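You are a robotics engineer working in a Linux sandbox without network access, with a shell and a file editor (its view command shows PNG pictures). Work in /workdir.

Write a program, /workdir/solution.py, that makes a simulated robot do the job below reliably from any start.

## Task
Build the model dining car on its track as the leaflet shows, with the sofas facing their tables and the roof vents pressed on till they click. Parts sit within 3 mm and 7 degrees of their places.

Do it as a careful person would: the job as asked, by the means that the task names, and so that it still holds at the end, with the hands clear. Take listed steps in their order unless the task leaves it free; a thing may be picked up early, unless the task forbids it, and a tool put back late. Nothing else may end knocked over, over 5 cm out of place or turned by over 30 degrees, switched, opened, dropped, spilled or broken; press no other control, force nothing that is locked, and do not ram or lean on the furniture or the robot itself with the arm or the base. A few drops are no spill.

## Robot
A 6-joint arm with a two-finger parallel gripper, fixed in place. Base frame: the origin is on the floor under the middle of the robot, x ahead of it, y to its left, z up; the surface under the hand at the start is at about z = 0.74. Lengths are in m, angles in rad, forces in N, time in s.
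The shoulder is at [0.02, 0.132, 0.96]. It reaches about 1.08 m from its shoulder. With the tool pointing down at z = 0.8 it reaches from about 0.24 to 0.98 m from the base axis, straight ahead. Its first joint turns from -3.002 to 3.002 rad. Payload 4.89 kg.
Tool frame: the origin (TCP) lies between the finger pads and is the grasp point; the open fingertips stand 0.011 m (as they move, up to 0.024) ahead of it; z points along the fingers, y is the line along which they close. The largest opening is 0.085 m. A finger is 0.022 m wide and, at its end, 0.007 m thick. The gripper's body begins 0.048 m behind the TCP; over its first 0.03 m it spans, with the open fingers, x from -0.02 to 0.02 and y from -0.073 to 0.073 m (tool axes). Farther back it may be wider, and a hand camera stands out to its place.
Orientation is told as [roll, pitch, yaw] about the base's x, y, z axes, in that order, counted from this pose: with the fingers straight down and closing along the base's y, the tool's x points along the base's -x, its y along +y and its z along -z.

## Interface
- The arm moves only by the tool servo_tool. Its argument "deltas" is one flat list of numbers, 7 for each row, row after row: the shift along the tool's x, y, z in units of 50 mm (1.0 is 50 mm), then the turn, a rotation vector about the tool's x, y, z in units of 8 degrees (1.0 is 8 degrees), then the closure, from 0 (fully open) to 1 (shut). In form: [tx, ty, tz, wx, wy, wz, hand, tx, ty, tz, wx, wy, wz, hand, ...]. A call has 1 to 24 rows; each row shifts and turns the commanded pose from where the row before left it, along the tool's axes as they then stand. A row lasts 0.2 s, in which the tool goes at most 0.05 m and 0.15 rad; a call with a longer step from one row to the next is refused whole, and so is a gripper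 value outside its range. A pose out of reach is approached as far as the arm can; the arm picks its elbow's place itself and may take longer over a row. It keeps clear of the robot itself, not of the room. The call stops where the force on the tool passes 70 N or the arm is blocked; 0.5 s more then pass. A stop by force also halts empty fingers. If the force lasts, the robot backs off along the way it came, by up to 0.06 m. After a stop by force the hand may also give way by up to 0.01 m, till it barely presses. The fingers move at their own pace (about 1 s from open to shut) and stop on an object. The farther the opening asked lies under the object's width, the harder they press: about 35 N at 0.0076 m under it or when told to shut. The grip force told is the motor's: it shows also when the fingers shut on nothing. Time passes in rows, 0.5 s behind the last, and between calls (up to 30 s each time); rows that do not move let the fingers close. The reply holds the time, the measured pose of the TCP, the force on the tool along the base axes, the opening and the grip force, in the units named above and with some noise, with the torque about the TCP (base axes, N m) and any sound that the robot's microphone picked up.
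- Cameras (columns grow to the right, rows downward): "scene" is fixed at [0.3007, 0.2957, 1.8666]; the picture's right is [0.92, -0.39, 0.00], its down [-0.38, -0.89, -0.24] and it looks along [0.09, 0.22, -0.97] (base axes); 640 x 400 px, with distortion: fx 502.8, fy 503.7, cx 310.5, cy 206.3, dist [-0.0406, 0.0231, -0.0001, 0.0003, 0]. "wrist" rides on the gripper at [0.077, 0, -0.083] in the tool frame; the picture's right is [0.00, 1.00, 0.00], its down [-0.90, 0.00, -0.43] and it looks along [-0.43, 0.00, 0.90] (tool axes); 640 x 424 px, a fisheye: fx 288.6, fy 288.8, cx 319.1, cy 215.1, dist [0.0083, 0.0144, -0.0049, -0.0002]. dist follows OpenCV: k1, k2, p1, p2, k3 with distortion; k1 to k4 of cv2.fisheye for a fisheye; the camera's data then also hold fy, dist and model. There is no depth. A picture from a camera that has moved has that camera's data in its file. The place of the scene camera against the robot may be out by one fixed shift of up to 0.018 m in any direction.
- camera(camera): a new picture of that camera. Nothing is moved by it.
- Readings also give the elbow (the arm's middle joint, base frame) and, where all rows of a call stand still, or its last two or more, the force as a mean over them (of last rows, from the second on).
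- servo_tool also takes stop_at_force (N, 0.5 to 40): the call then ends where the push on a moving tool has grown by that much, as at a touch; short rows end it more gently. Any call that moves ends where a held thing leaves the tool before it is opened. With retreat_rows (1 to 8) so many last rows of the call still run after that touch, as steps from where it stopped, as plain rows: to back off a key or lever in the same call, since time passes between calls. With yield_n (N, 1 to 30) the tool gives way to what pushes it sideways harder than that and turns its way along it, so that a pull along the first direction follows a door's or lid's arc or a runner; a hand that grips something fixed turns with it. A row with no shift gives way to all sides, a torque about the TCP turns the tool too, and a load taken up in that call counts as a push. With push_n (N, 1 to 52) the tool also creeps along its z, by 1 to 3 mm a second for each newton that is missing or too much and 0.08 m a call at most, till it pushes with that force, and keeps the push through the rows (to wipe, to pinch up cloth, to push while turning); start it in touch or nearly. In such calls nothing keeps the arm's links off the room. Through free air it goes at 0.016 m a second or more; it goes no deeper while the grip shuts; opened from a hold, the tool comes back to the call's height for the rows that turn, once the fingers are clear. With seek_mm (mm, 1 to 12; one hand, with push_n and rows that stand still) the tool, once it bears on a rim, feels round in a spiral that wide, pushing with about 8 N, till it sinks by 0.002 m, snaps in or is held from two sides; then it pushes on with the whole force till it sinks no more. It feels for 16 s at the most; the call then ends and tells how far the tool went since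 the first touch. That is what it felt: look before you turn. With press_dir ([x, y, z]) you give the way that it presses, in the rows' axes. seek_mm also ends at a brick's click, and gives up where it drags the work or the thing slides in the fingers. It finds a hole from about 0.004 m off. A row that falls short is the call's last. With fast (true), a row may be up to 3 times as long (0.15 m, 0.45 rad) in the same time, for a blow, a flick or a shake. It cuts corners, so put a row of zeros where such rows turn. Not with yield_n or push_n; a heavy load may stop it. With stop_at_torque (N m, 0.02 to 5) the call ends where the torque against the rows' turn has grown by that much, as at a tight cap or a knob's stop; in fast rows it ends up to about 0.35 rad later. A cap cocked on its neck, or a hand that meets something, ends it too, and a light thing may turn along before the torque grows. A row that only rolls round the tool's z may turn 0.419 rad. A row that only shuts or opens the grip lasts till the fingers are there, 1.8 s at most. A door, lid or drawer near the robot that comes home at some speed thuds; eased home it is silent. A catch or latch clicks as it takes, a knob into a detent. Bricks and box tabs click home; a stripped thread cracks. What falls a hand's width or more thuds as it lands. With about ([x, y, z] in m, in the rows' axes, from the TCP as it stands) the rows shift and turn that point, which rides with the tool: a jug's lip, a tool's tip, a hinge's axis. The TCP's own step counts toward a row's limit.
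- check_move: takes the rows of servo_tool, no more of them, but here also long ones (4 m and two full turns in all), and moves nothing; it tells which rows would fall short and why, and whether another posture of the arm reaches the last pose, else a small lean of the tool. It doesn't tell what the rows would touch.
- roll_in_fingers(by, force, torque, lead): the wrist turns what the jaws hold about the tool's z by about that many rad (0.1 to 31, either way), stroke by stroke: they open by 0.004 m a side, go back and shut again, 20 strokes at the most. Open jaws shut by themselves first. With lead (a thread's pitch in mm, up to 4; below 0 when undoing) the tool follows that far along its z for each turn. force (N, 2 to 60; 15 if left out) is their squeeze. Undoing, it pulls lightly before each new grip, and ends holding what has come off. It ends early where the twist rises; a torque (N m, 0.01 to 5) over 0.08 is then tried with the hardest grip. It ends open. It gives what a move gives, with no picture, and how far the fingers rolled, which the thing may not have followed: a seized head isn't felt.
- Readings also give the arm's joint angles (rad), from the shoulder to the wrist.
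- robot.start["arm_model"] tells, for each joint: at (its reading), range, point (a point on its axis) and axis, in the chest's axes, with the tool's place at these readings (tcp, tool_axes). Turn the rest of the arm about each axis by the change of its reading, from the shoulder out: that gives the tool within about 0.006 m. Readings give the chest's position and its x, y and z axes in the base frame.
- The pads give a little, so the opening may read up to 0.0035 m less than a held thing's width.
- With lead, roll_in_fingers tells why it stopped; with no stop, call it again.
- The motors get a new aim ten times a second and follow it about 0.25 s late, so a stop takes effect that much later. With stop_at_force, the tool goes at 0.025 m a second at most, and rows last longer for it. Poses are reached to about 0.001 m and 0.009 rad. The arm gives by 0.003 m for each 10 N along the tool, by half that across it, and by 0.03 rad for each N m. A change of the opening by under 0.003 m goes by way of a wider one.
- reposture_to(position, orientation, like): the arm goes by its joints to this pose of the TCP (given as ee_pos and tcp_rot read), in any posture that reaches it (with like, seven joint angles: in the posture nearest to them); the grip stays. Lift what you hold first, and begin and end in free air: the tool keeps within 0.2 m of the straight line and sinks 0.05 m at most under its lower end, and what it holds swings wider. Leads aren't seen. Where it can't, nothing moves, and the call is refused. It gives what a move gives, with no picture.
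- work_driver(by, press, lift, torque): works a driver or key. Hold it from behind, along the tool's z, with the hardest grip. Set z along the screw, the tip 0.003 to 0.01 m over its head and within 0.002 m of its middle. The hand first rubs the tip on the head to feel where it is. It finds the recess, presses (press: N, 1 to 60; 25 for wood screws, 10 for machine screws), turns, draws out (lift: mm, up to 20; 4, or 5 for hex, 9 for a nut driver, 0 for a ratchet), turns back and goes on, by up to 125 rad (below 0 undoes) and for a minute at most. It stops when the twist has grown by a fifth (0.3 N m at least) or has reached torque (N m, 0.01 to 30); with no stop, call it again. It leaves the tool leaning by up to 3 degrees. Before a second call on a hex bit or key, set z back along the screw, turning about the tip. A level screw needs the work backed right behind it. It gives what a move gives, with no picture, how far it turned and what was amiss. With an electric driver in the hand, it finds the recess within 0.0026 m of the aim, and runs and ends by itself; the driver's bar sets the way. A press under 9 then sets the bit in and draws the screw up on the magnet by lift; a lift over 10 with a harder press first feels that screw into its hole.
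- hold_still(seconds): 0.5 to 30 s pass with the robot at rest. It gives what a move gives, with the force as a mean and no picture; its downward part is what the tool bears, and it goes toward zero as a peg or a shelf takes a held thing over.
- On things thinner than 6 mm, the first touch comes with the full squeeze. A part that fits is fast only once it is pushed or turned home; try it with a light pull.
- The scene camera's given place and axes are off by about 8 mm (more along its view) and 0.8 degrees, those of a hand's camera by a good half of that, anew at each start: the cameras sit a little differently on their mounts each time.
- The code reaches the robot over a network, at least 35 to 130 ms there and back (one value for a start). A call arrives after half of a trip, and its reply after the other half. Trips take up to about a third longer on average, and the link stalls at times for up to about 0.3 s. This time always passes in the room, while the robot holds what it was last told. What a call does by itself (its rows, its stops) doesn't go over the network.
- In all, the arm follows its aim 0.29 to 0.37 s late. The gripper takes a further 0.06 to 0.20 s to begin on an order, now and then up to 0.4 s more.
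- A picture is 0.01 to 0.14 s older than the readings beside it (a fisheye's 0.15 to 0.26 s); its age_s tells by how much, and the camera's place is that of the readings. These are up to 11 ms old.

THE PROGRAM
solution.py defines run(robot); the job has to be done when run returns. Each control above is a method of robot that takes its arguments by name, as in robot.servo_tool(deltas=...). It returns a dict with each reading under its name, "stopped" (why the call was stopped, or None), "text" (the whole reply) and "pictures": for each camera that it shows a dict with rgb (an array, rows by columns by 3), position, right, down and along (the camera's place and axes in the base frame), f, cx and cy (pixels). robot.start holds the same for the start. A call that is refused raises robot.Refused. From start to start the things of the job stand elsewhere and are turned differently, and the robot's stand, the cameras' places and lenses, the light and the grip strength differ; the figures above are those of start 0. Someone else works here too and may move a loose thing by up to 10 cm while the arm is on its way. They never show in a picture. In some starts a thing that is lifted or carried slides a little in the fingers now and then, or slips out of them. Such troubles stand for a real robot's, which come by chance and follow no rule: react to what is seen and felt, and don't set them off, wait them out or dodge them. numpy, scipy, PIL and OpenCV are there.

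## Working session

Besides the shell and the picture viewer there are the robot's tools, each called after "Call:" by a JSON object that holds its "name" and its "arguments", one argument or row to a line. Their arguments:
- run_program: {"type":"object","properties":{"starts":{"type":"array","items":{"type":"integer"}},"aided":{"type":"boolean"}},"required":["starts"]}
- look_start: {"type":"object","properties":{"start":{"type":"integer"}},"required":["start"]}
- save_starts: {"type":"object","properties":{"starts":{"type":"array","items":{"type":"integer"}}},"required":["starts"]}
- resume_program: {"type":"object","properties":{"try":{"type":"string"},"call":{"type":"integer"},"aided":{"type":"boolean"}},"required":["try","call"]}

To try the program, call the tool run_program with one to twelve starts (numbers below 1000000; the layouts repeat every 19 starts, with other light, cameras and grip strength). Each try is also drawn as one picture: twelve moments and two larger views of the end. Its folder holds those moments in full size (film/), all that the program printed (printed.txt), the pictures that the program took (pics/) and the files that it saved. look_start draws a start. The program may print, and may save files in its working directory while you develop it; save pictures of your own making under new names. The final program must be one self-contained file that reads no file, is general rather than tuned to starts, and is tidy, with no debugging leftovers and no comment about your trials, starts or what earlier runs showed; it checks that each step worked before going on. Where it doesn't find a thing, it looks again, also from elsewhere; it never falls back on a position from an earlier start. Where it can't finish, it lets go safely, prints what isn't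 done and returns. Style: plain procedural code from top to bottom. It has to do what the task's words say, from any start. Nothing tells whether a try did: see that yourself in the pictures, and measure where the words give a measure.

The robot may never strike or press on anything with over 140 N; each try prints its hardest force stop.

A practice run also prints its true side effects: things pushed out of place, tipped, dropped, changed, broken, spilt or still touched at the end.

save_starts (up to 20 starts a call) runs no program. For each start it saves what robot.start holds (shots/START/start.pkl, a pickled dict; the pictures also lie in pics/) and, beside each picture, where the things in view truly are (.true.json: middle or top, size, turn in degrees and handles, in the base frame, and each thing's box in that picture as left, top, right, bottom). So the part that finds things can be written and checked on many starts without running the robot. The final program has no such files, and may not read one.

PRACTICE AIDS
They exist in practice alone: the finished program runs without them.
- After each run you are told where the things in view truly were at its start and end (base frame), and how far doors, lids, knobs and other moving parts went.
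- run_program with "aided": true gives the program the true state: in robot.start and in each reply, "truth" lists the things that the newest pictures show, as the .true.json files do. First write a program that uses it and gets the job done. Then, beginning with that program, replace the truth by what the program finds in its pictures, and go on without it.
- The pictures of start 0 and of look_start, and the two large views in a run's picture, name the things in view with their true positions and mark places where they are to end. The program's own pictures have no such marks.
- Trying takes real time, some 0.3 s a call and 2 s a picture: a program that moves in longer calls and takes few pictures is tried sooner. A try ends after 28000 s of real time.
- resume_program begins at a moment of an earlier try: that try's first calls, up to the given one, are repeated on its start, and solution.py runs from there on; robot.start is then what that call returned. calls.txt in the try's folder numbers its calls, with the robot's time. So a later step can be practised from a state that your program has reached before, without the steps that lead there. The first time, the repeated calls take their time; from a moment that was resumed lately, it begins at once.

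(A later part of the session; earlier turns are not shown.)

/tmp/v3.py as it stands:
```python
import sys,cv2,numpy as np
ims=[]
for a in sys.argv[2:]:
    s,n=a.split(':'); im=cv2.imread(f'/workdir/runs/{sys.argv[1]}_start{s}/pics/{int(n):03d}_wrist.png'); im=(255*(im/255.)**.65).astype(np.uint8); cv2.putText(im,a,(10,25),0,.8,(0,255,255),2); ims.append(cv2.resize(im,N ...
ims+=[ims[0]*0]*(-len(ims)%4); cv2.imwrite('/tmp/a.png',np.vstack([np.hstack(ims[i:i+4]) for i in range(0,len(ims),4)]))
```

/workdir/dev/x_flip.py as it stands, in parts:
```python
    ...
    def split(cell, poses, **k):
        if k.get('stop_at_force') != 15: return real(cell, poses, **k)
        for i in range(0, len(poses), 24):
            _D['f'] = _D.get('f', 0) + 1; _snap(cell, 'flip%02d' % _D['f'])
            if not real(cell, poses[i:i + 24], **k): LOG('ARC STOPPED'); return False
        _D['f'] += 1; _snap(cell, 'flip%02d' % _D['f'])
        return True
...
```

```bash
cd /workdir; cat dev/src/c_motion.py; sed -n '/^def measure_closely/,$p' dev/src/e_grasp.py
```

```text
# ---------------------------------------------------------------- the arm's reach

ARM_AXIS, SHOULDER_HEIGHT, FULL_STRETCH = np.array([60.0, 0.0]), 960, 811


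def wrist_joints(tool):
    """Where the wrist's three joints are, from the hand back, for this pose of the tool."""
    last = apply(tool, (0, 0, -242))
    outward = last[:2] - ARM_AXIS
    swing = heading(outward) - np.arcsin(min(134 / np.linalg.norm(outward), 1))
    aside = np.array([-np.sin(swing), np.cos(swing), 0])
    link = np.cross(aside, tool[:3, 2])
    middle = last + 100 * link / np.linalg.norm(link)
    return np.array([last, middle, middle - 134 * aside])


def stretch(tool):
    return np.linalg.norm(wrist_joints(tool)[2] - (*ARM_AXIS, SHOULDER_HEIGHT))


def elbow_crowding(tool):
    """By how much the elbow leans back too far towards the robot's right, where it would meet the robot's body."""
    wrist, reach = wrist_joints(tool)[2] - (*ARM_AXIS, SHOULDER_HEIGHT), stretch(tool)
    rise = np.arcsin(wrist[2] / reach) + np.arccos(min((425 ** 2 + reach ** 2 - 392 ** 2) / (850 * reach), 1))
    return max(425 * max(-np.cos(rise), 0) * np.sin(heading(wrist)) - 80, 0)


def last_joint(tool):
    last, middle, _ = wrist_joints(tool)
    return -heading((middle - last) @ tool[:3, :3])


def neutral_yaw(position):
    """The yaw at which the last joint stands about in the middle of its range."""
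    return heading(position) - 0.2


def wrist_is_free(tool):
    """Whether the hand is well out of line with the wrist's first axis."""
    _, middle, first = wrist_joints(tool)
    return abs((middle - first) @ tool[:3, 2]) < 0.8 * 134


def behind_leaflet(cell, tool):
    """Whether any of the hand or of the arm's links is behind the leaflet's face, where it could tip it over."""
    joints = np.vstack([wrist_joints(tool), (*ARM_AXIS, SHOULDER_HEIGHT)])
    links = np.linspace(joints[:-1], joints[1:], 12).reshape(-1, 3)
    hand = apply(tool, np.vstack([part['corners'] for part in hand_solids(40)]))
    for leaflet, (points, girth) in product(things_of(cell, 'leaflet', True), ((hand, 0), (links, 55))):
        x, y, z = apply(inverse(leaflet['pose']), points).T
        if ((abs(x) < 210 + girth) & (y > 0.577 * z - girth) & (z < 257 + girth)).any():
            return True
    return False


def reachable(cell, tool):
    """Whether the arm gets there with its wrist well over the things on the table."""
    joints = wrist_joints(tool)
    return (165 < stretch(tool) < FULL_STRETCH and abs(last_joint(tool)) < 2.85 and wrist_is_free(tool)
            and joints[:, 2].min() > cell['table'] + 125 and np.hypot(*joints[0, :2]) > 290
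            and not elbow_crowding(tool) and not behind_leaflet(cell, tool))


# ---------------------------------------------------------------- moving

class Mishap(Exception):
    """A step went wrong, and may be tried again."""


class Unfinished(Exception):
    """The job can't go on."""


def forget(cell, thing):
    cell['things'] = [other for other in cell['things'] if other is not thing]


def lose(cell, thing):
    """Note that the part has to be looked for afresh, however it lies, near where it last was."""
    forget(cell, thing)
    cell['lost'][thing['kind']] = thing['pose']


def note_reading(cell, reply):
    tool = at(*np.array(reply['ee_pos']) * 1000 + cell['reading offset'])
    tool[:3, :3] = Rotation.from_euler('xyz', reply['tcp_rot']).as_matrix() @ np.diag([-1, 1, -1])
    cell.update(tool=tool, aim=tool, gap=reply['finger_gap'] * 1000, moment=np.array(reply['moment']),
                force=np.array(reply.get('mean force') or reply['wrist_force']))
    cell['sounds'] += str(reply.get('heard', ''))
    if held := cell['held']:
        held['pose'] = tool @ held['in hand']
        if cell['gap'] < 0.4 * held['gap']:
            cell['held'] = None
            lose(cell, held)
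            raise Mishap('it slipped out of the fingers')


def line(start, goal, step=40.0):
    """Poses from start to goal, turning the way that the last joint allows."""
    yaws = []
    for pose in (start, goal):
        about = neutral_yaw(pose[:3, 3]) - last_joint(pose)
        yaws.append(about + wrap(yaw_and_tilt(pose)[0] - about))
    spin, shift = yaws[1] - yaws[0], goal[:3, 3] - start[:3, 3]
    rest = turn_of(inverse(at(yaw=spin) @ start) @ goal)
    turn = abs(spin) + np.linalg.norm(rest)
    count = int(max(np.linalg.norm(shift) / step, turn / np.clip(step / 240, 0.04, 0.12))) + 1
    return [at(*start[:3, 3] + share * shift, share * spin) @ rigid(turn=turn_of(start)) @ rigid(turn=share * rest)
            for share in np.arange(1, count + 1) / count]


def follow(cell, poses, rest=2, **options):
    """Go through the poses and rest for some rows; False if the arm was stopped or fell short.

    The joints move in coarse steps, so the tool ends up to a millimetre beside its aim.
    That much is mostly let be: chasing it would only make the tool jump about.
    """
    poses = poses + poses[-1:] * rest
    for first in range(0, len(poses), 24):
        leg = poses[first:first + 24]
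        steps = [inverse(before) @ after for before, after in zip([cell['aim'], *leg], leg)]
        rows = [[*step[:3, 3] / 50, *turn_of(step) / np.radians(8), cell['closure']] for step in steps]
        reply = cell['robot'].servo_tool(deltas=np.ravel(rows).tolist(), **options)
        note_reading(cell, reply)
        if 'left the tool' in str(reply['stopped']):
            if not cell['held']:
                return follow(cell, line(cell['aim'], leg[0], 10) + poses[first + 1:], 0, **options)
            note_reading(cell, cell['robot'].hold_still(seconds=1.5))
        lag = inverse(cell['tool']) @ leg[-1]
        if reply['stopped'] or np.linalg.norm(lag[:3, 3]) > 9 or np.linalg.norm(turn_of(lag)) > 0.028:
            return False
        cell['aim'] = cell['tool'] @ rigid(0.75 * lag[:3, 3].clip(-0.8, 0.8), 0.75 * turn_of(lag).clip(-0.005, 0.005))
    return True


def move_to(cell, goal, step=40.0, **options):
    return follow(cell, line(cell['aim'], goal, step), **options)


def move_up(cell, height, step=10.0, **options):
    return move_to(cell, at(z=height) @ cell['aim'], step, **options)


def offset(pose, goal, span):
    """How far points up to span along the x axis are from their places: level and in height."""
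    points = [(span * s, 0, 0) for s in BOTH]
    gaps = apply(pose, points) - apply(goal, points)
    return np.hypot(gaps[:, 0], gaps[:, 1]).max(), abs(gaps[:, 2]).max()


def settle(cell, goal, tolerance, span=30, tries=4):
    """Correct the tool's pose till it is at the goal."""
    for _ in range(tries):
        level, height = offset(cell['tool'], goal, span)
        if level < tolerance and height < tolerance + span / 150:
            break
        move_to(cell, goal, step=5)


def set_opening(cell, gap):
    cell['closure'] = float(np.clip(1 - gap / 85.3, 0, 1))
    follow(cell, [cell['aim']], rest=0)


def obstacle_points(cell, but=None):
    clouds = [apply(thing['pose'], SHAPES[thing['kind']]['cloud'])
              for thing in cell['things'] if thing is not cell['held'] and thing is not but]
    return np.vstack([np.zeros((1, 3)), *clouds])


def distance_to(solids, pose, points):
    """About the least distance from the points to the solids, up to 30 mm; negative inside."""
    local, least = apply(inverse(pose), points[np.hypot(*(points[:, :2] - pose[:2, 3]).T) < 300]), 30.0
    for part in solids:
        close = ((local > part['corners'].min(0) - 30) & (local < part['corners'].max(0) + 30)).all(1)
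        if close.any():
            least = min(least, (local[close] @ part['planes'][:, :3].T + part['planes'][:, 3]).max(1).min())
    return least


def map_squares(points):
    return tuple(np.clip(points[:, :2] / 5 + 300, 0, 599).astype(int).T)


def safe_heights(cell):
    """For each 5 mm square of the table, the height above which the hand and its load may pass."""
    points = obstacle_points(cell)
    heights = np.full((600, 600), cell['table'] + 45, np.float32)
    np.maximum.at(heights, map_squares(points), points[:, 2])
    return cv2.dilate(heights, cv2.getStructuringElement(cv2.MORPH_ELLIPSE, (7, 7))) + 13


def way_over(heights, body, stops, step):
    """Poses along the stops, raised so that the body's points clear the heights: first up, then down."""
    way = np.array([stops[0], *(pose for start, end in zip(stops, stops[1:]) for pose in line(start, end, step))])
    for _ in range(3):
        needed = []
        for pose in way:
            outward = 1.2 * elbow_crowding(pose) - max(stretch(pose) - FULL_STRETCH, 0)
            pose[:2, 3] *= 1 + outward / np.hypot(*pose[:2, 3])
            points = apply(pose, body)
            needed.append(pose[2, 3] + (heights[map_squares(points)] - points[:, 2]).max())
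        z = np.maximum(way[:, 2, 3], maximum_filter1d(needed, 3))
        way[:, 2, 3] = np.minimum(np.maximum.accumulate(z), np.maximum.accumulate(z[::-1])[::-1])
    return way


def detours(cell, goal):
    """Lists of stops that lead the held part along either side of the car, and in from there."""
    track, direct = cell['track']['pose'], line(cell['aim'], goal, 20)
    for side in BOTH:
        stops = [at(*track[:3, 1] * (100 * side - (inverse(track) @ pose @ cell['held']['in hand'])[1, 3])) @ pose
                 for pose in (direct[len(direct) // 3], goal)]
        if all(reachable(cell, at(z=60) @ stop) for stop in stops):
            yield from (stops, stops[1:])


def travel(cell, goal):
    """Go up, across as low as is safely clear, and down to the goal by feel.

    A part in hand is carried slowly and low, round the tall things rather than over them.
    """
    held, heights, body = cell['held'], safe_heights(cell), surface_points(hand_solids(cell['gap']), 12)
    if held:
        step, body = 20, np.vstack([body, apply(held['in hand'], SHAPES[held['kind']]['cloud'])])
        low = at(z=min(cell['aim'][2, 3] - goal[2, 3], 0)) @ goal
        ways = [way_over(heights, body, [cell['aim'], *stops, low], step) for stops in [[], *detours(cell, low)]]
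        across = min(ways, key=lambda way: (((way @ held['in hand'])[:, 2, 3] - cell['table']) ** 2).sum())
        across[-1, 2, 3] = max(across[-1, 2, 3], goal[2, 3])
    else:
        step = 32
        across = way_over(heights, body, [cell['aim'], goal], step)
    way = [pose for start, end in zip([cell['aim'], *across], across) for pose in line(start, end, 1.45 * step)]
    arrived = follow(cell, way)
    if arrived and across[-1, 2, 3] > goal[2, 3] + 1:
        arrived = move_to(cell, goal, step=5, stop_at_force=8)
    if not arrived:
        raise Mishap('the arm did not get to where it had to go')
    settle(cell, goal, 1.5, tries=2)


def photograph(cell):
    return prepare_picture(cell, cell['robot'].camera(camera='wrist')['pictures']['wrist'])


def look_from(cell, views):
    """Take a picture from the first of the views that is free and in reach, or from where the arm got to."""
    hand, points = hand_solids(85), obstacle_points(cell)
    for view in views:
        if reachable(cell, view) and distance_to(hand, view, points) > 12:
            try:
                travel(cell, view)
                if cell['closure'] > 0.01:
                    set_opening(cell, 85)
            except Mishap as trouble:
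                print(f'While looking: {trouble}.')
            return photograph(cell)
    return None


def views_of(point, distance, yaws, tilts=(0.0, 0.35, 0.65)):
    return [tool_pose(point, yaw, tilt) @ at(z=-distance - back)
            for back in (0, 50, 120) for tilt in tilts for yaw in yaws]


def measure_closely(cell, thing):
    """Measure the part just under the fingers once more; False if it isn't there."""
    picture = photograph(cell)
    if stands_loose(cell, thing):
        fits = [fit_edges(cell, [view], thing, LEVEL, (6, 3, 1.5)) for view in (picture, unshaded(picture))]
        pose, quality = max(fits, key=lambda fit: fit[1])
    else:
        pose, quality = refit(cell, picture, thing)
    if quality < (0.35 if colour_share(cell, picture, thing)[1] > 0.3 else 0.6):
        return False
    thing['pose'] = pose
    return True


def pick_up(cell, thing, grip):
    """Go over the part, measure it once more, and take it with this grip."""
    thing['pose'], width = grip['pose'], grip['width']
    cloud = apply(inverse(grip['tool']), SHAPES[thing['kind']]['cloud'])
    back = at(z=cloud[np.hypot(cloud[:, 0], cloud[:, 1]) < 45, 2].min() - 8 - finger_reach(width))
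    set_opening(cell, grip['opening'])
    travel(cell, thing['pose'] @ grip['way'][0] @ back)
    if measure_closely(cell, thing):
        way = [thing['pose'] @ tool for tool in grip['way']]
        move_to(cell, way[0] @ back)
        if move_to(cell, way[0], step=4, stop_at_force=5):
            settle(cell, way[0], 0.9)
            cell['closure'] = 1.0
            for tool in way[1:]:
                move_to(cell, tool, step=12)
            set_opening(cell, 0)
            may_turn = grip['rest'] is not None and SHAPES[thing['kind']]['radius'] < 50
            narrowest = max(0.3 * width, width - 16) if may_turn else 0.9 * width
            if narrowest - 1 < cell['gap'] < width + grip['spares'][-1] - 4:
                # Shutting squares the part between the pads; what is left of the miss stays.
                miss = inverse(cell['tool']) @ way[-1]
                thing['in hand'] = rigid(miss[:3, 3] * (1, 0, 1), turn_of(miss) * (0, 1, 0)) @ inverse(grip['tool'])
                thing.update(grip=grip, gap=cell['gap'], hover=20)
                cell['held'] = thing
                return
            set_opening(cell, grip['opening'])
        move_to(cell, cell['aim'] @ back, step=10)
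    cell['failed poses'].append(thing['pose'] @ grip['way'][0])
    lose(cell, thing)
    raise Mishap('it could not be taken')


def let_go(cell):
    """Open the fingers a little and draw them back clear of the part."""
    held, cell['held'] = cell['held'], None
    set_opening(cell, held['grip']['width'] + 9)
    move_to(cell, cell['aim'] @ at(z=-55), step=10)


def give_up_grip(cell, reason):
    """Let go of a part that has not been lifted, so as to try another grip."""
    held = cell['held']
    cell['failed poses'].append(cell['aim'])
    let_go(cell)
    lose(cell, held)
    raise Mishap(reason)


def table_places(cell):
    """Poses in which the held part can lie on the table: first those near by, well in reach and with much room."""
    held, edges, tree = cell['held'], cell['table edges'], cKDTree(obstacle_points(cell)[:, :2])
    rest = np.eye(4) if held['grip']['rest'] is None else held['grip']['rest']
    cloud = SHAPES[held['kind']]['cloud']
    spots = apply(cell['track']['pose'], np.mgrid[-500:500:20, -200:300:20, :1].reshape(3, -1).T)
    awkward = (abs(np.hypot(*spots[:, :2].T) - 630) - 170).clip(0)
    costs = np.linalg.norm(spots - held['pose'][:3, 3], axis=1) + 3 * awkward
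    options = []
    for yaw in heading(cell['track']['pose'][:3, 0]) + np.arange(12) * np.pi / 6:
        outlines = spots[:, None, :2] + apply(at(yaw=yaw) @ rest, cloud[::len(cloud) // 40 + 1])[:, :2]
        on_table = (outlines @ edges[:, :2].T + edges[:, 2] < 0).all((1, 2))
        room = tree.query(outlines, distance_upper_bound=60)[0].min(1).clip(0, 60)
        turn = np.linalg.norm(turn_of(inverse(at(yaw=yaw) @ rest) @ held['pose']))
        options += [(costs[i] - 8 * room[i] + 20 * turn, at(*spots[i], yaw) @ rest)
                    for i in np.flatnonzero(on_table & (room > 8))]
    return [pose for _, pose in sorted(options, key=lambda option: option[0])]


def rack_places(cell):
    """Poses for the held wall: upright in a slot of the rack, or flat on it with its top edge standing out."""
    held, stand = cell['held'], things_of(cell, 'empty_rack', True)[0]
    if held['grip']['width'] < 5:
        poses = [pose for side in BOTH for pose in twins_of('wall', stand['pose'] @ at(0, RACK_Y * side, RACK_Z))]
    else:
        edges = [(x, 42 * side, np.pi * (side > 0)) for x in (0, 70, -70) for side in BOTH]
        edges += [(140 * side, 0, side * np.pi / 2) for side in BOTH]
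        ledges = [stand['pose'] @ at(x, y, RACK_TOP, yaw) @ lying_flat(34.6) for x, y, yaw in edges]
        poses = [pose for pose in ledges
                 if best_grip(cell, held, [grip for grip in scooping_grips(pose) if grip['rest'] is None])]
    points = obstacle_points(cell, but=stand)
    return sorted((pose for pose in poses if distance_to(SHAPES['wall']['solids'], pose, points) > 3),
                  key=lambda pose: apart(pose, held['pose']))


def way_down(held, place):
    """The tool's poses that lay the held part in this place.

    A roof that is being turned over is stood on its far end, and swivels between the pads as the hand sinks.
    """
    if not held['grip'].get('turning'):
        return [place @ inverse(held['in hand'])]
    return [place @ tool_pose((248 * np.cos(a) - 153 - 40 * a, 0, 240 * np.sin(a) + 4), np.pi, 0.3 + 1.25 * a)
            @ at(z=-finger_reach(58)) for a in np.linspace(0.8, 0, 24)]


def free_places(cell, first):
    """The places for the held part at which the hand has room as well: this first one, then the best of the others."""
    held, points = cell['held'], obstacle_points(cell)
    on_rack, room, lift = (rack_places(cell), 1.5, 6) if held['kind'] == 'wall' else ([], 8, 4)
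    for place in sorted(on_rack + table_places(cell), key=lambda place: not np.array_equal(place, first)):
        way = way_down(held, place)
        if (all(apart(way[0], tool) > 25 for tool in cell['failed poses'])
                and all(map(wrist_is_free, line(cell['aim'], way[0], 100)))
                and all(room_for(cell, at(z=lift) @ tool, held['grip']['width'] + 9, points) > room
                        for tool in way[::4])):
            yield place


def choose_place(cell, first=None):
    """The best free place for the held part; if it won't be upright there, one from which it can be set upright."""
    held, righting = cell['held'], []
    rest = held['grip']['rest']
    if rest is not None and rest[2, 2] < 0.8:
        righting = [grip for grip in shifting_grips(held['kind'], rest) if grip['rest'][2, 2] > 0.8]
    places = []
    for place in islice(free_places(cell, first), 80):
        grips = [dict(grip, pose=place @ inverse(rest) @ grip['pose']) for grip in righting]
        if not grips or best_grip(cell, held, grips):
            return place
        places.append(place)
    if places:
        return places[0]
    if held['pose'][2, 3] < held['grip']['pose'][2, 3] + 5:
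        give_up_grip(cell, 'it cannot be laid down in this grip')
    raise Mishap('there is no room to lay it down')


def set_down(cell):
    """Lay the held part on the table, or a wall on the rack, after a look at whether the place is still free.

    If it touches too early, it may hang lower than reckoned: at the next place, it is let down by feel from higher up.
    """
    held, place = cell['held'], choose_place(cell)
    try:
        travel(cell, at(z=55) @ way_down(held, place)[0])
        update_things(cell, photograph(cell))
        place = choose_place(cell, place)
        travel(cell, at(z=held['hover']) @ way_down(held, place)[0])
    except Mishap:
        cell['failed poses'].append(way_down(held, place)[0])
        held['hover'] = min(held['hover'] + 10, 50)
        raise
    follow(cell, [at(z=held['hover']) @ tool for tool in way_down(held, place)], rest=0, stop_at_force=15)
    move_up(cell, -held['hover'] - 6, step=1.5, stop_at_force=3)
    let_go(cell)
    held['pose'] = place
    lose(cell, held)


def ways_out(cell, thing):
    """Level shifts of the part: first those that give it room without pushing it into the other things."""
    others = [other for other in cell['things'] if other is not thing]
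    cloud, points = apply(thing['pose'], SHAPES[thing['kind']]['cloud']), obstacle_points(cell, but=thing)
    in_plan, edges = cKDTree(points[points[:, 2] > cloud[:, 2].min() + 2, :2]), cell['table edges']
    touch, options = min(0, *(gap_between(thing, other) for other in others)) - 1, []
    for angle in heading(cell['track']['pose'][:3, 0]) + np.arange(24) * np.pi / 12:
        pushed = 0.0
        for length in range(10, 130, 10):
            shift = length * np.array([np.cos(angle), np.sin(angle), 0])
            moved, plan = dict(thing, pose=at(*shift) @ thing['pose']), (cloud + shift)[:, :2]
            pushed += sum(max(touch - gap_between(moved, other), 0) for other in others)
            cramped = (50 - in_plan.query(plan)[0].clip(0, 50)).mean()
            outside = (plan @ edges[:, :2].T + edges[:, 2]).max().clip(0)
            far = max(np.hypot(*plan.mean(0)) - 800, 0)
            detour = abs(length - 30) / (5 + SHAPES[thing['kind']]['radius'] / 5)
            options.append((cramped + 10 * pushed + outside + far / 5 + detour, shift))
    return [shift for _, shift in sorted(options, key=lambda option: option[0])]


def draw_out(cell):
    """Slide the part that has just been taken out from under the car: lifted there, it would tip the car over."""
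    held, others = cell['held'], obstacle_points(cell)
    if not under_car(cell, held):
        return
    for shift in ways_out(cell, held):
        hands = [at(*share * shift + (0, 0, 3)) @ cell['aim'] for share in (0.5, 1)]
        if (np.linalg.norm(shift) < 55 and not under_car(cell, dict(held, pose=at(*0.7 * shift) @ held['pose']))
                and all(distance_to(hand_solids(cell['gap']), hand, others) > 1 for hand in hands)):
            move_to(cell, hands[-1], step=3, stop_at_force=5)
            break
    if under_car(cell, held):
        give_up_grip(cell, 'it is still under the car')


def pressing_poses(thing):
    """Poses in which the shut fingertips bear on the part from above, first the upright ones near its middle."""
    cloud, options = apply(thing['pose'], SHAPES[thing['kind']]['cloud']), []
    for spot, yaw, tilt in product(cloud[::len(cloud) // 25 + 1], np.arange(12) * np.pi / 6, (0, 0.3, -0.3, 0.6, -0.6)):
        top = cloud[np.hypot(*(cloud - spot)[:, :2].T) < 12, 2].max() + 11 * abs(np.sin(tilt))
        tool = tool_pose((*spot[:2], top), yaw, tilt) @ at(z=-finger_reach(0))
        options.append((np.hypot(*(spot - cloud.mean(0))[:2]) + 30 * abs(tilt) + abs(last_joint(tool)), tool))
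    return [tool for _, tool in sorted(options, key=lambda option: option[0])]


def drag_clear(cell, thing):
    """Press the shut fingers on a part that offers no grip, and drag it to where it has more room."""
    lose(cell, thing)
    others = obstacle_points(cell)
    tools = list(islice((tool for tool in pressing_poses(thing) if room_for(cell, tool, 0, others) > 3), 60))
    for shift, tool in product(ways_out(cell, thing)[:40], tools):
        if all(room_for(cell, at(*share * shift) @ tool, 0, others) > 3 for share in (1, 0.7, 0.35)):
            set_opening(cell, 0)
            travel(cell, tool @ at(z=-15))
            move_to(cell, tool @ at(z=6), step=2, stop_at_force=3)
            follow(cell, line(cell['aim'], at(*shift) @ cell['aim'], 3), push_n=6, stop_at_force=15)
            move_to(cell, cell['tool'] @ at(z=-45), step=10)
            lose(cell, dict(thing, pose=at(*shift) @ thing['pose']))
            return
    raise Mishap('there is no way to get at it')


def make_room(cell, thing, seat):
    """Drag a part that offers no grip to where it does; if there is no such place, shift the loose part next to it."""
    others = [other for other in cell['things'] if other is not thing]
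    neighbours = [other for other in others if stands_loose(cell, other) and gap_between(thing, other) < 29]
    dragged = dict(thing, pose=at(*ways_out(cell, thing)[0]) @ thing['pose'])
    if neighbours and not choose_grip(dict(cell, things=[*others, dragged]), dragged, seat):
        neighbour = min(neighbours, key=lambda other: gap_between(thing, other))
        if grip := best_grip(cell, neighbour, shifting_grips(neighbour['kind'], neighbour['pose'])):
            pick_up(cell, neighbour, grip)
            set_down(cell)
        else:
            drag_clear(cell, neighbour)
    else:
        drag_clear(cell, thing)
```

```bash
cd /workdir; grep -n camera runs/045_start1027/calls.txt | awk '{print NR, $1, $2}' | sed -n 48,68p; ls runs/045_start1027/pics | grep wrist.png | sed -n 49,69p | tr '\n' ' '; python /tmp/v3.py 045 1027:294 1027:298 1027:304 1027:316 1027:321 1027:325 1027:333 1027:340 1027:347 1027:352 1027:364 1027:376
```

```text
48 232:232 436.4
49 236:236 441.9
50 243:243 458.7
51 249:249 469.4
52 253:253 476.5
53 257:257 485.2
54 263:263 496.3
55 274:274 520.9
56 278:278 528.9
57 282:282 534.4
58 290:290 553.9
59 296:296 563.5
60 303:303 574.3
61 308:308 581.8
62 319:319 603.5
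63 330:330 620.3
64 337:337 629.8
65 350:350 648.3
66 364:364 685.6
67 373:373 703.2
68 375:375 708.4
271_wrist.png 275_wrist.png 283_wrist.png 289_wrist.png 294_wrist.png 298_wrist.png 304_wrist.png 316_wrist.png 321_wrist.png 325_wrist.png 333_wrist.png 340_wrist.png 347_wrist.png 352_wrist.png 364_wrist.png 376_wrist.png 383_wrist.png 396_wrist.png 412_wrist.png 421_wrist.png 423_wrist.png 
```

View /tmp/a.png

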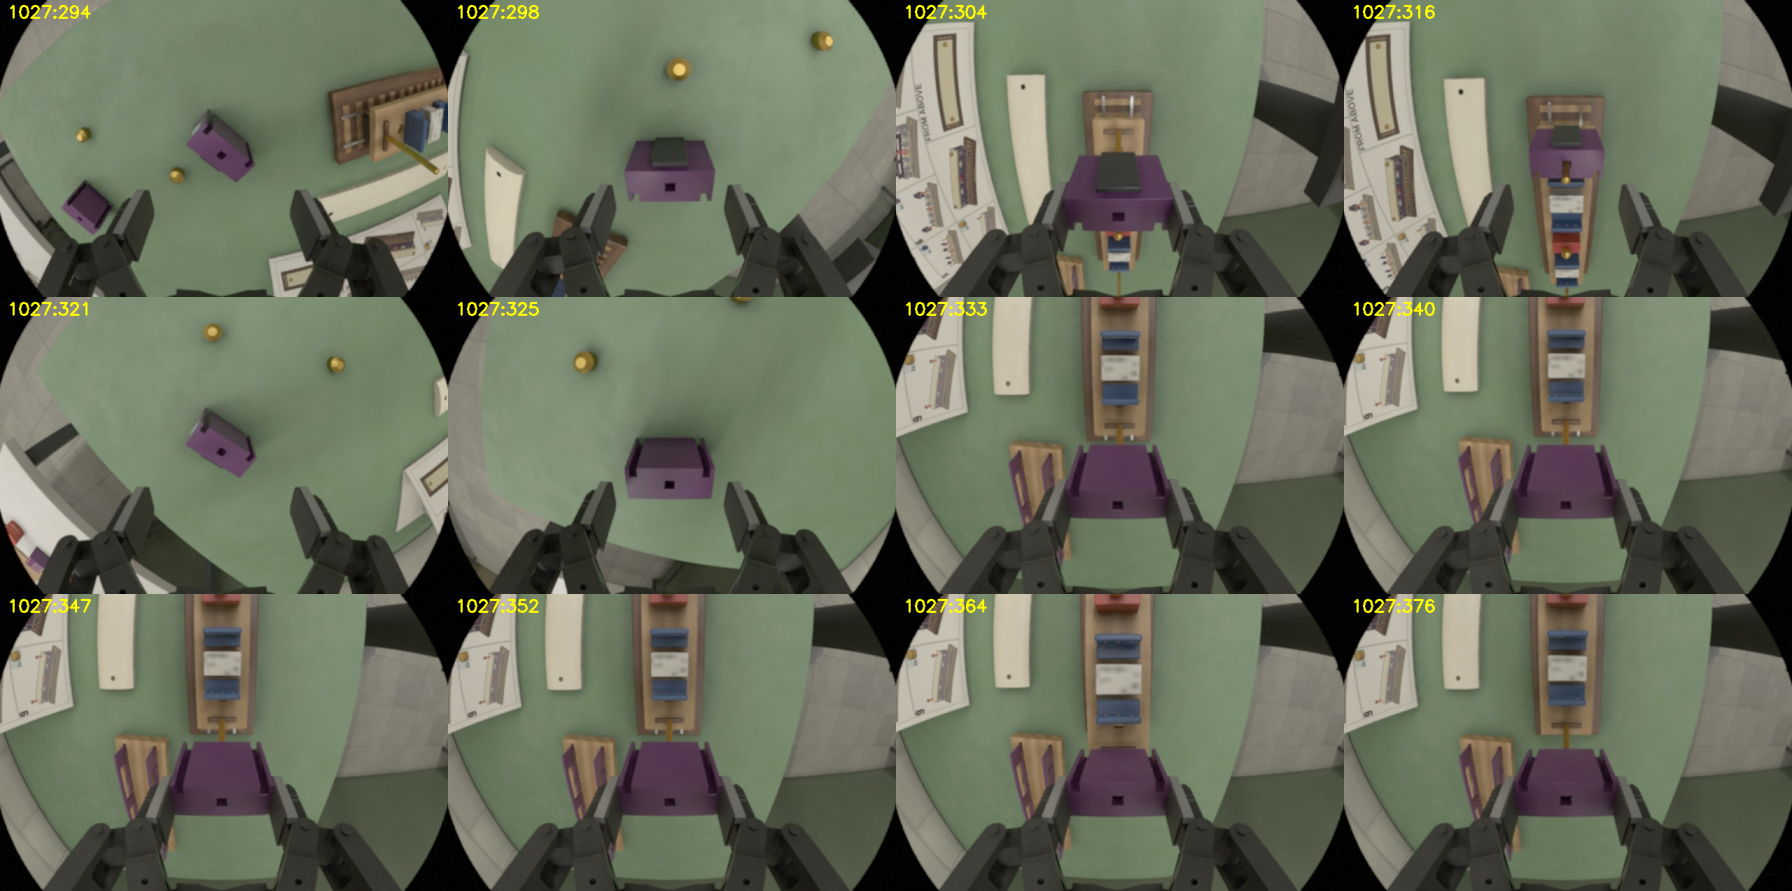

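```bash
cd /workdir; cat > /tmp/v5.py <<'E'
import sys,cv2,numpy as np
ims=[]
for a in sys.argv[2:]:
    s,n=a.split(':'); im=cv2.imread(f'/workdir/runs/{sys.argv[1]}_start{s}/pics/{int(n):03d}_wrist.png'); im=(255*(im/255.)**.55).astype(np.uint8)[100:350,195:445]; im=cv2.resize(im,None,fx=1.8,fy=1.8,interpolation=cv2.INTER_CUBIC); cv2.putText(im,a,(10,25),0,.8,(0,255,255),2); ims.append(im)
ims+=[ims[0]*0]*(-len(ims)%4); cv2.imwrite('/tmp/a.png',np.vstack([np.hstack(ims[i:i+4]) for i in range(0,len(ims),4)]))
E
python /tmp/v5.py 045 1027:333 1027:340 1027:347 1027:352 1027:364 1027:376 1027:383 1027:396; cat dev/off.py; sed -n '/^def fit_edges/,/^def /p' dev/src/b_vision.py; sed -n '/^def refit/,/^def /p' dev/src/*.py; sed -n '/^def prepare_picture/,/^def /p' dev/src/b_vision.py; cat runs/045_start1027/pics/333_wrist.json; sed -n 345,366p runs/045_start1027/calls.txt
```

```text
# offline helpers: loads the program's source into this namespace
import sys,time,glob,pickle,json; sys.path.insert(0,'/workdir/dev')
for _f in sorted(glob.glob('/workdir/dev/src/[a-y]*.py')): exec(compile(open(_f).read(),_f,'exec'))
import cam
np.set_printoptions(precision=2,suppress=True,linewidth=200)
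FIX0=rigid((.12,.29,-6.45),(-2.4e-3,-6.37e-3,3.44e-3))
def toolof(r):
    t=at(*np.array(r['ee_pos'])*1000); t[:3,:3]=Rotation.from_euler('xyz',r['tcp_rot']).as_matrix()@np.diag([-1,1,-1]); return t
MOUNT=rigid((77,0,-83),np.array([-348.6,-348.8,1543.8])/1000)
def newcell(r,fix=np.eye(4),gap=85): return {'mount':MOUNT,'held':None,'tool':toolof(r),'gap':gap,'camera fix':fix,'table':740.,'things':[],'table tone':np.array([-.2,-.35,4.4])}
COL=np.array([(0,0,0),(0,110,0),(70,70,70),(150,150,150),(255,255,255),(230,190,130),(120,60,20),(0,60,255),(200,0,255),(255,230,0),(255,0,0)],np.uint8)
def draw(cell,pic,things,z=1,im=None,col=(0,255,255)):
    if im is None: im=cv2.resize((255*(pic['image']/255.)**.65).astype(np.uint8),None,fx=z,fy=z,interpolation=cv2.INTER_CUBIC)
    for t in things:
        p,_,_=visible_edges(SHAPES[t['kind']]['solids'],apply(inverse(t['pose']),camera_pose(cell,pic)[:3,3]))
        for u in (project(cell,pic,apply(t['pose'],p))+.5)*z-.5: cv2.circle(im,(int(u[0]*16),int(u[1]*16)),8+2*z,col,-1,cv2.LINE_AA,4)
    return im
def grid(n,a,k=3):
    a=a+[a[0]*0]*(-len(a)%k); cam.save(n,np.vstack([np.hstack(a[i:i+k]) for i in range(0,len(a),k)]))
def xya(p): return np.array([p[0,3],p[1,3],p[2,3],np.degrees(heading(p[:3,0]))])
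KIND={'bogie':'bogie','carriage floor':'floor','model sofa':'sofa','model table':'table','model counter':'counter','carriage end':'end','window wall':'wall','carriage roof':'roof','roof vent':'vent'}
def loadp(run,n):
    d=pickle.load(open(glob.glob(f'/workdir/runs/{run}/p{n:03d}.pkl')[0],'rb')); d['shot']['rgb']=cv2.imdecode(d['shot']['rgb'],1); cell=d['cell']; cell['truth']=d['truth']; cell['calls']=d['calls']; cell.setdefault('mount',MOUNT)
    return cell,prepare_picture(cell,d['shot']),d['shot']
def v6(p): return np.r_[p[:3,3],turn_of(p)*1000]
def errdraw(cell,pic,thing,pose=None,z=3,box=None,size=600):
    pose=thing['pose'] if pose is None else pose
    e=find_edges(cell,pic,thing,pose,1.5); r,_=edge_errors(cell,e,pose,pose); uv=project(cell,pic,apply(pose,e['points']))
    ctr=(uv.min(0)+uv.max(0))/2 if box is None else np.array(box)
    if z is None: z=size/(np.ptp(uv,axis=0).max()+24)
    M=np.array([[z,0,size/2-z*ctr[0]],[0,z,size/2-z*ctr[1]]])
    im=cv2.warpAffine((255*(pic['image']/255.)**.6).astype(np.uint8),M,(size,size),flags=cv2.INTER_CUBIC)
    for u,x,w in zip(uv,r,e['weights']):
        p=M@[*u,1]; cv2.circle(im,(int(p[0]*16),int(p[1]*16)),20,(0,0,255) if w<0.1 else (0,255,255) if abs(x)<0.4 else (255,0,0),-1,cv2.LINE_AA,4)
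    return im
def fit_edges(cell, pictures, thing, spread, reaches=(3, 2, 1.5), frame=None):
    """The thing's pose that fits its edges best, and the share of its edges that then show.

    spread tells how far it may shift and turn along the axes of frame; these are the
    base's axes at the thing's own origin unless given.
    """
    pose, moved, quality = thing['pose'], np.zeros(len(spread)), 0.0
    frame = at(*pose[:3, 3]) if frame is None else frame
    for reach in reaches:
        edge_sets = [edges for picture in pictures if (edges := find_edges(cell, picture, thing, pose, reach))]
        if not edge_sets:
            return thing['pose'], 0.0
        pose, moved, quality = adjust_pose(cell, edge_sets, pose, frame, spread, moved, max(0.3, reach / 5))
    return pose, quality


def refit(cell, picture, thing):
    """The pose of a thing that should be within a millimetre or so of its known one, and the fit's quality."""
    return fit_edges(cell, [picture], thing, (0.5, 0.5, 0, 0, 0, 0.5 / SHAPES[thing['kind']]['radius']))


def colour_overlap(cell, picture, thing):
def prepare_picture(cell, shot):
    """A hand camera's picture with its colour labels; what the hand covers is HIDDEN."""
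    image, given = shot['rgb'].astype(np.float32), given_pose(shot)
    picture = dict(image=image, given=given, tool=given @ inverse(cell['mount']), hand=hand_solids(cell['gap'])[:7],
                   focal=np.array([shot['f'], shot['fy']]), centre=np.array([shot['cx'], shot['cy']]),
                   dist=shot['dist'], labels=colour_labels(cell, image))
    rows, columns = np.indices(image.shape[:2])
    hidden = (np.hypot(columns - shot['cx'], rows - shot['cy']) > 1.08 * shot['f']).astype(np.uint8)
    for part in picture['hand']:
        outline = np.linspace(part['ends'][:, 0], part['ends'][:, 1], 6).reshape(-1, 3)
        pixels = project(cell, picture, apply(picture['tool'], outline))
        cv2.fillConvexPoly(hidden, cv2.convexHull(pixels.astype(np.int32)), 1)
    picture['labels'][cv2.dilate(hidden, np.ones((5, 5))) > 0] = HIDDEN
    return picture


def unshaded(picture):
{"position": [0.6155, 0.1597, 1.0116], "right": [-1.0, 0.0008, 0.0003], "down": [0.0008, 0.8991, 0.4378], "along": [0.0001, 0.4378, -0.8991], "f": 288.6, "cx": 319.1, "cy": 215.1, "fy": 288.8, "dist": [0.0083, 0.0144, -0.0049, -0.0002], "model": "fisheye", "age_s": 0.186}345 642.6 s servo_tool
346 643.8 s servo_tool
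347 645.1 s servo_tool
348 646.2 s servo_tool
349 648.3 s servo_tool
350 648.3 s camera
351 650.2 s servo_tool
352 651.5 s servo_tool
353 653.1 s servo_tool
354 655.8 s servo_tool
355 658.5 s servo_tool
356 661.2 s servo_tool
357 664.3 s servo_tool
358 667.4 s servo_tool
359 670.4 s servo_tool
360 675.7 s servo_tool
361 680.6 s servo_tool
362 684.2 s servo_tool
363 685.5 s servo_tool
364 685.6 s camera
365 688.1 s servo_tool
366 690.8 s servo_tool
```

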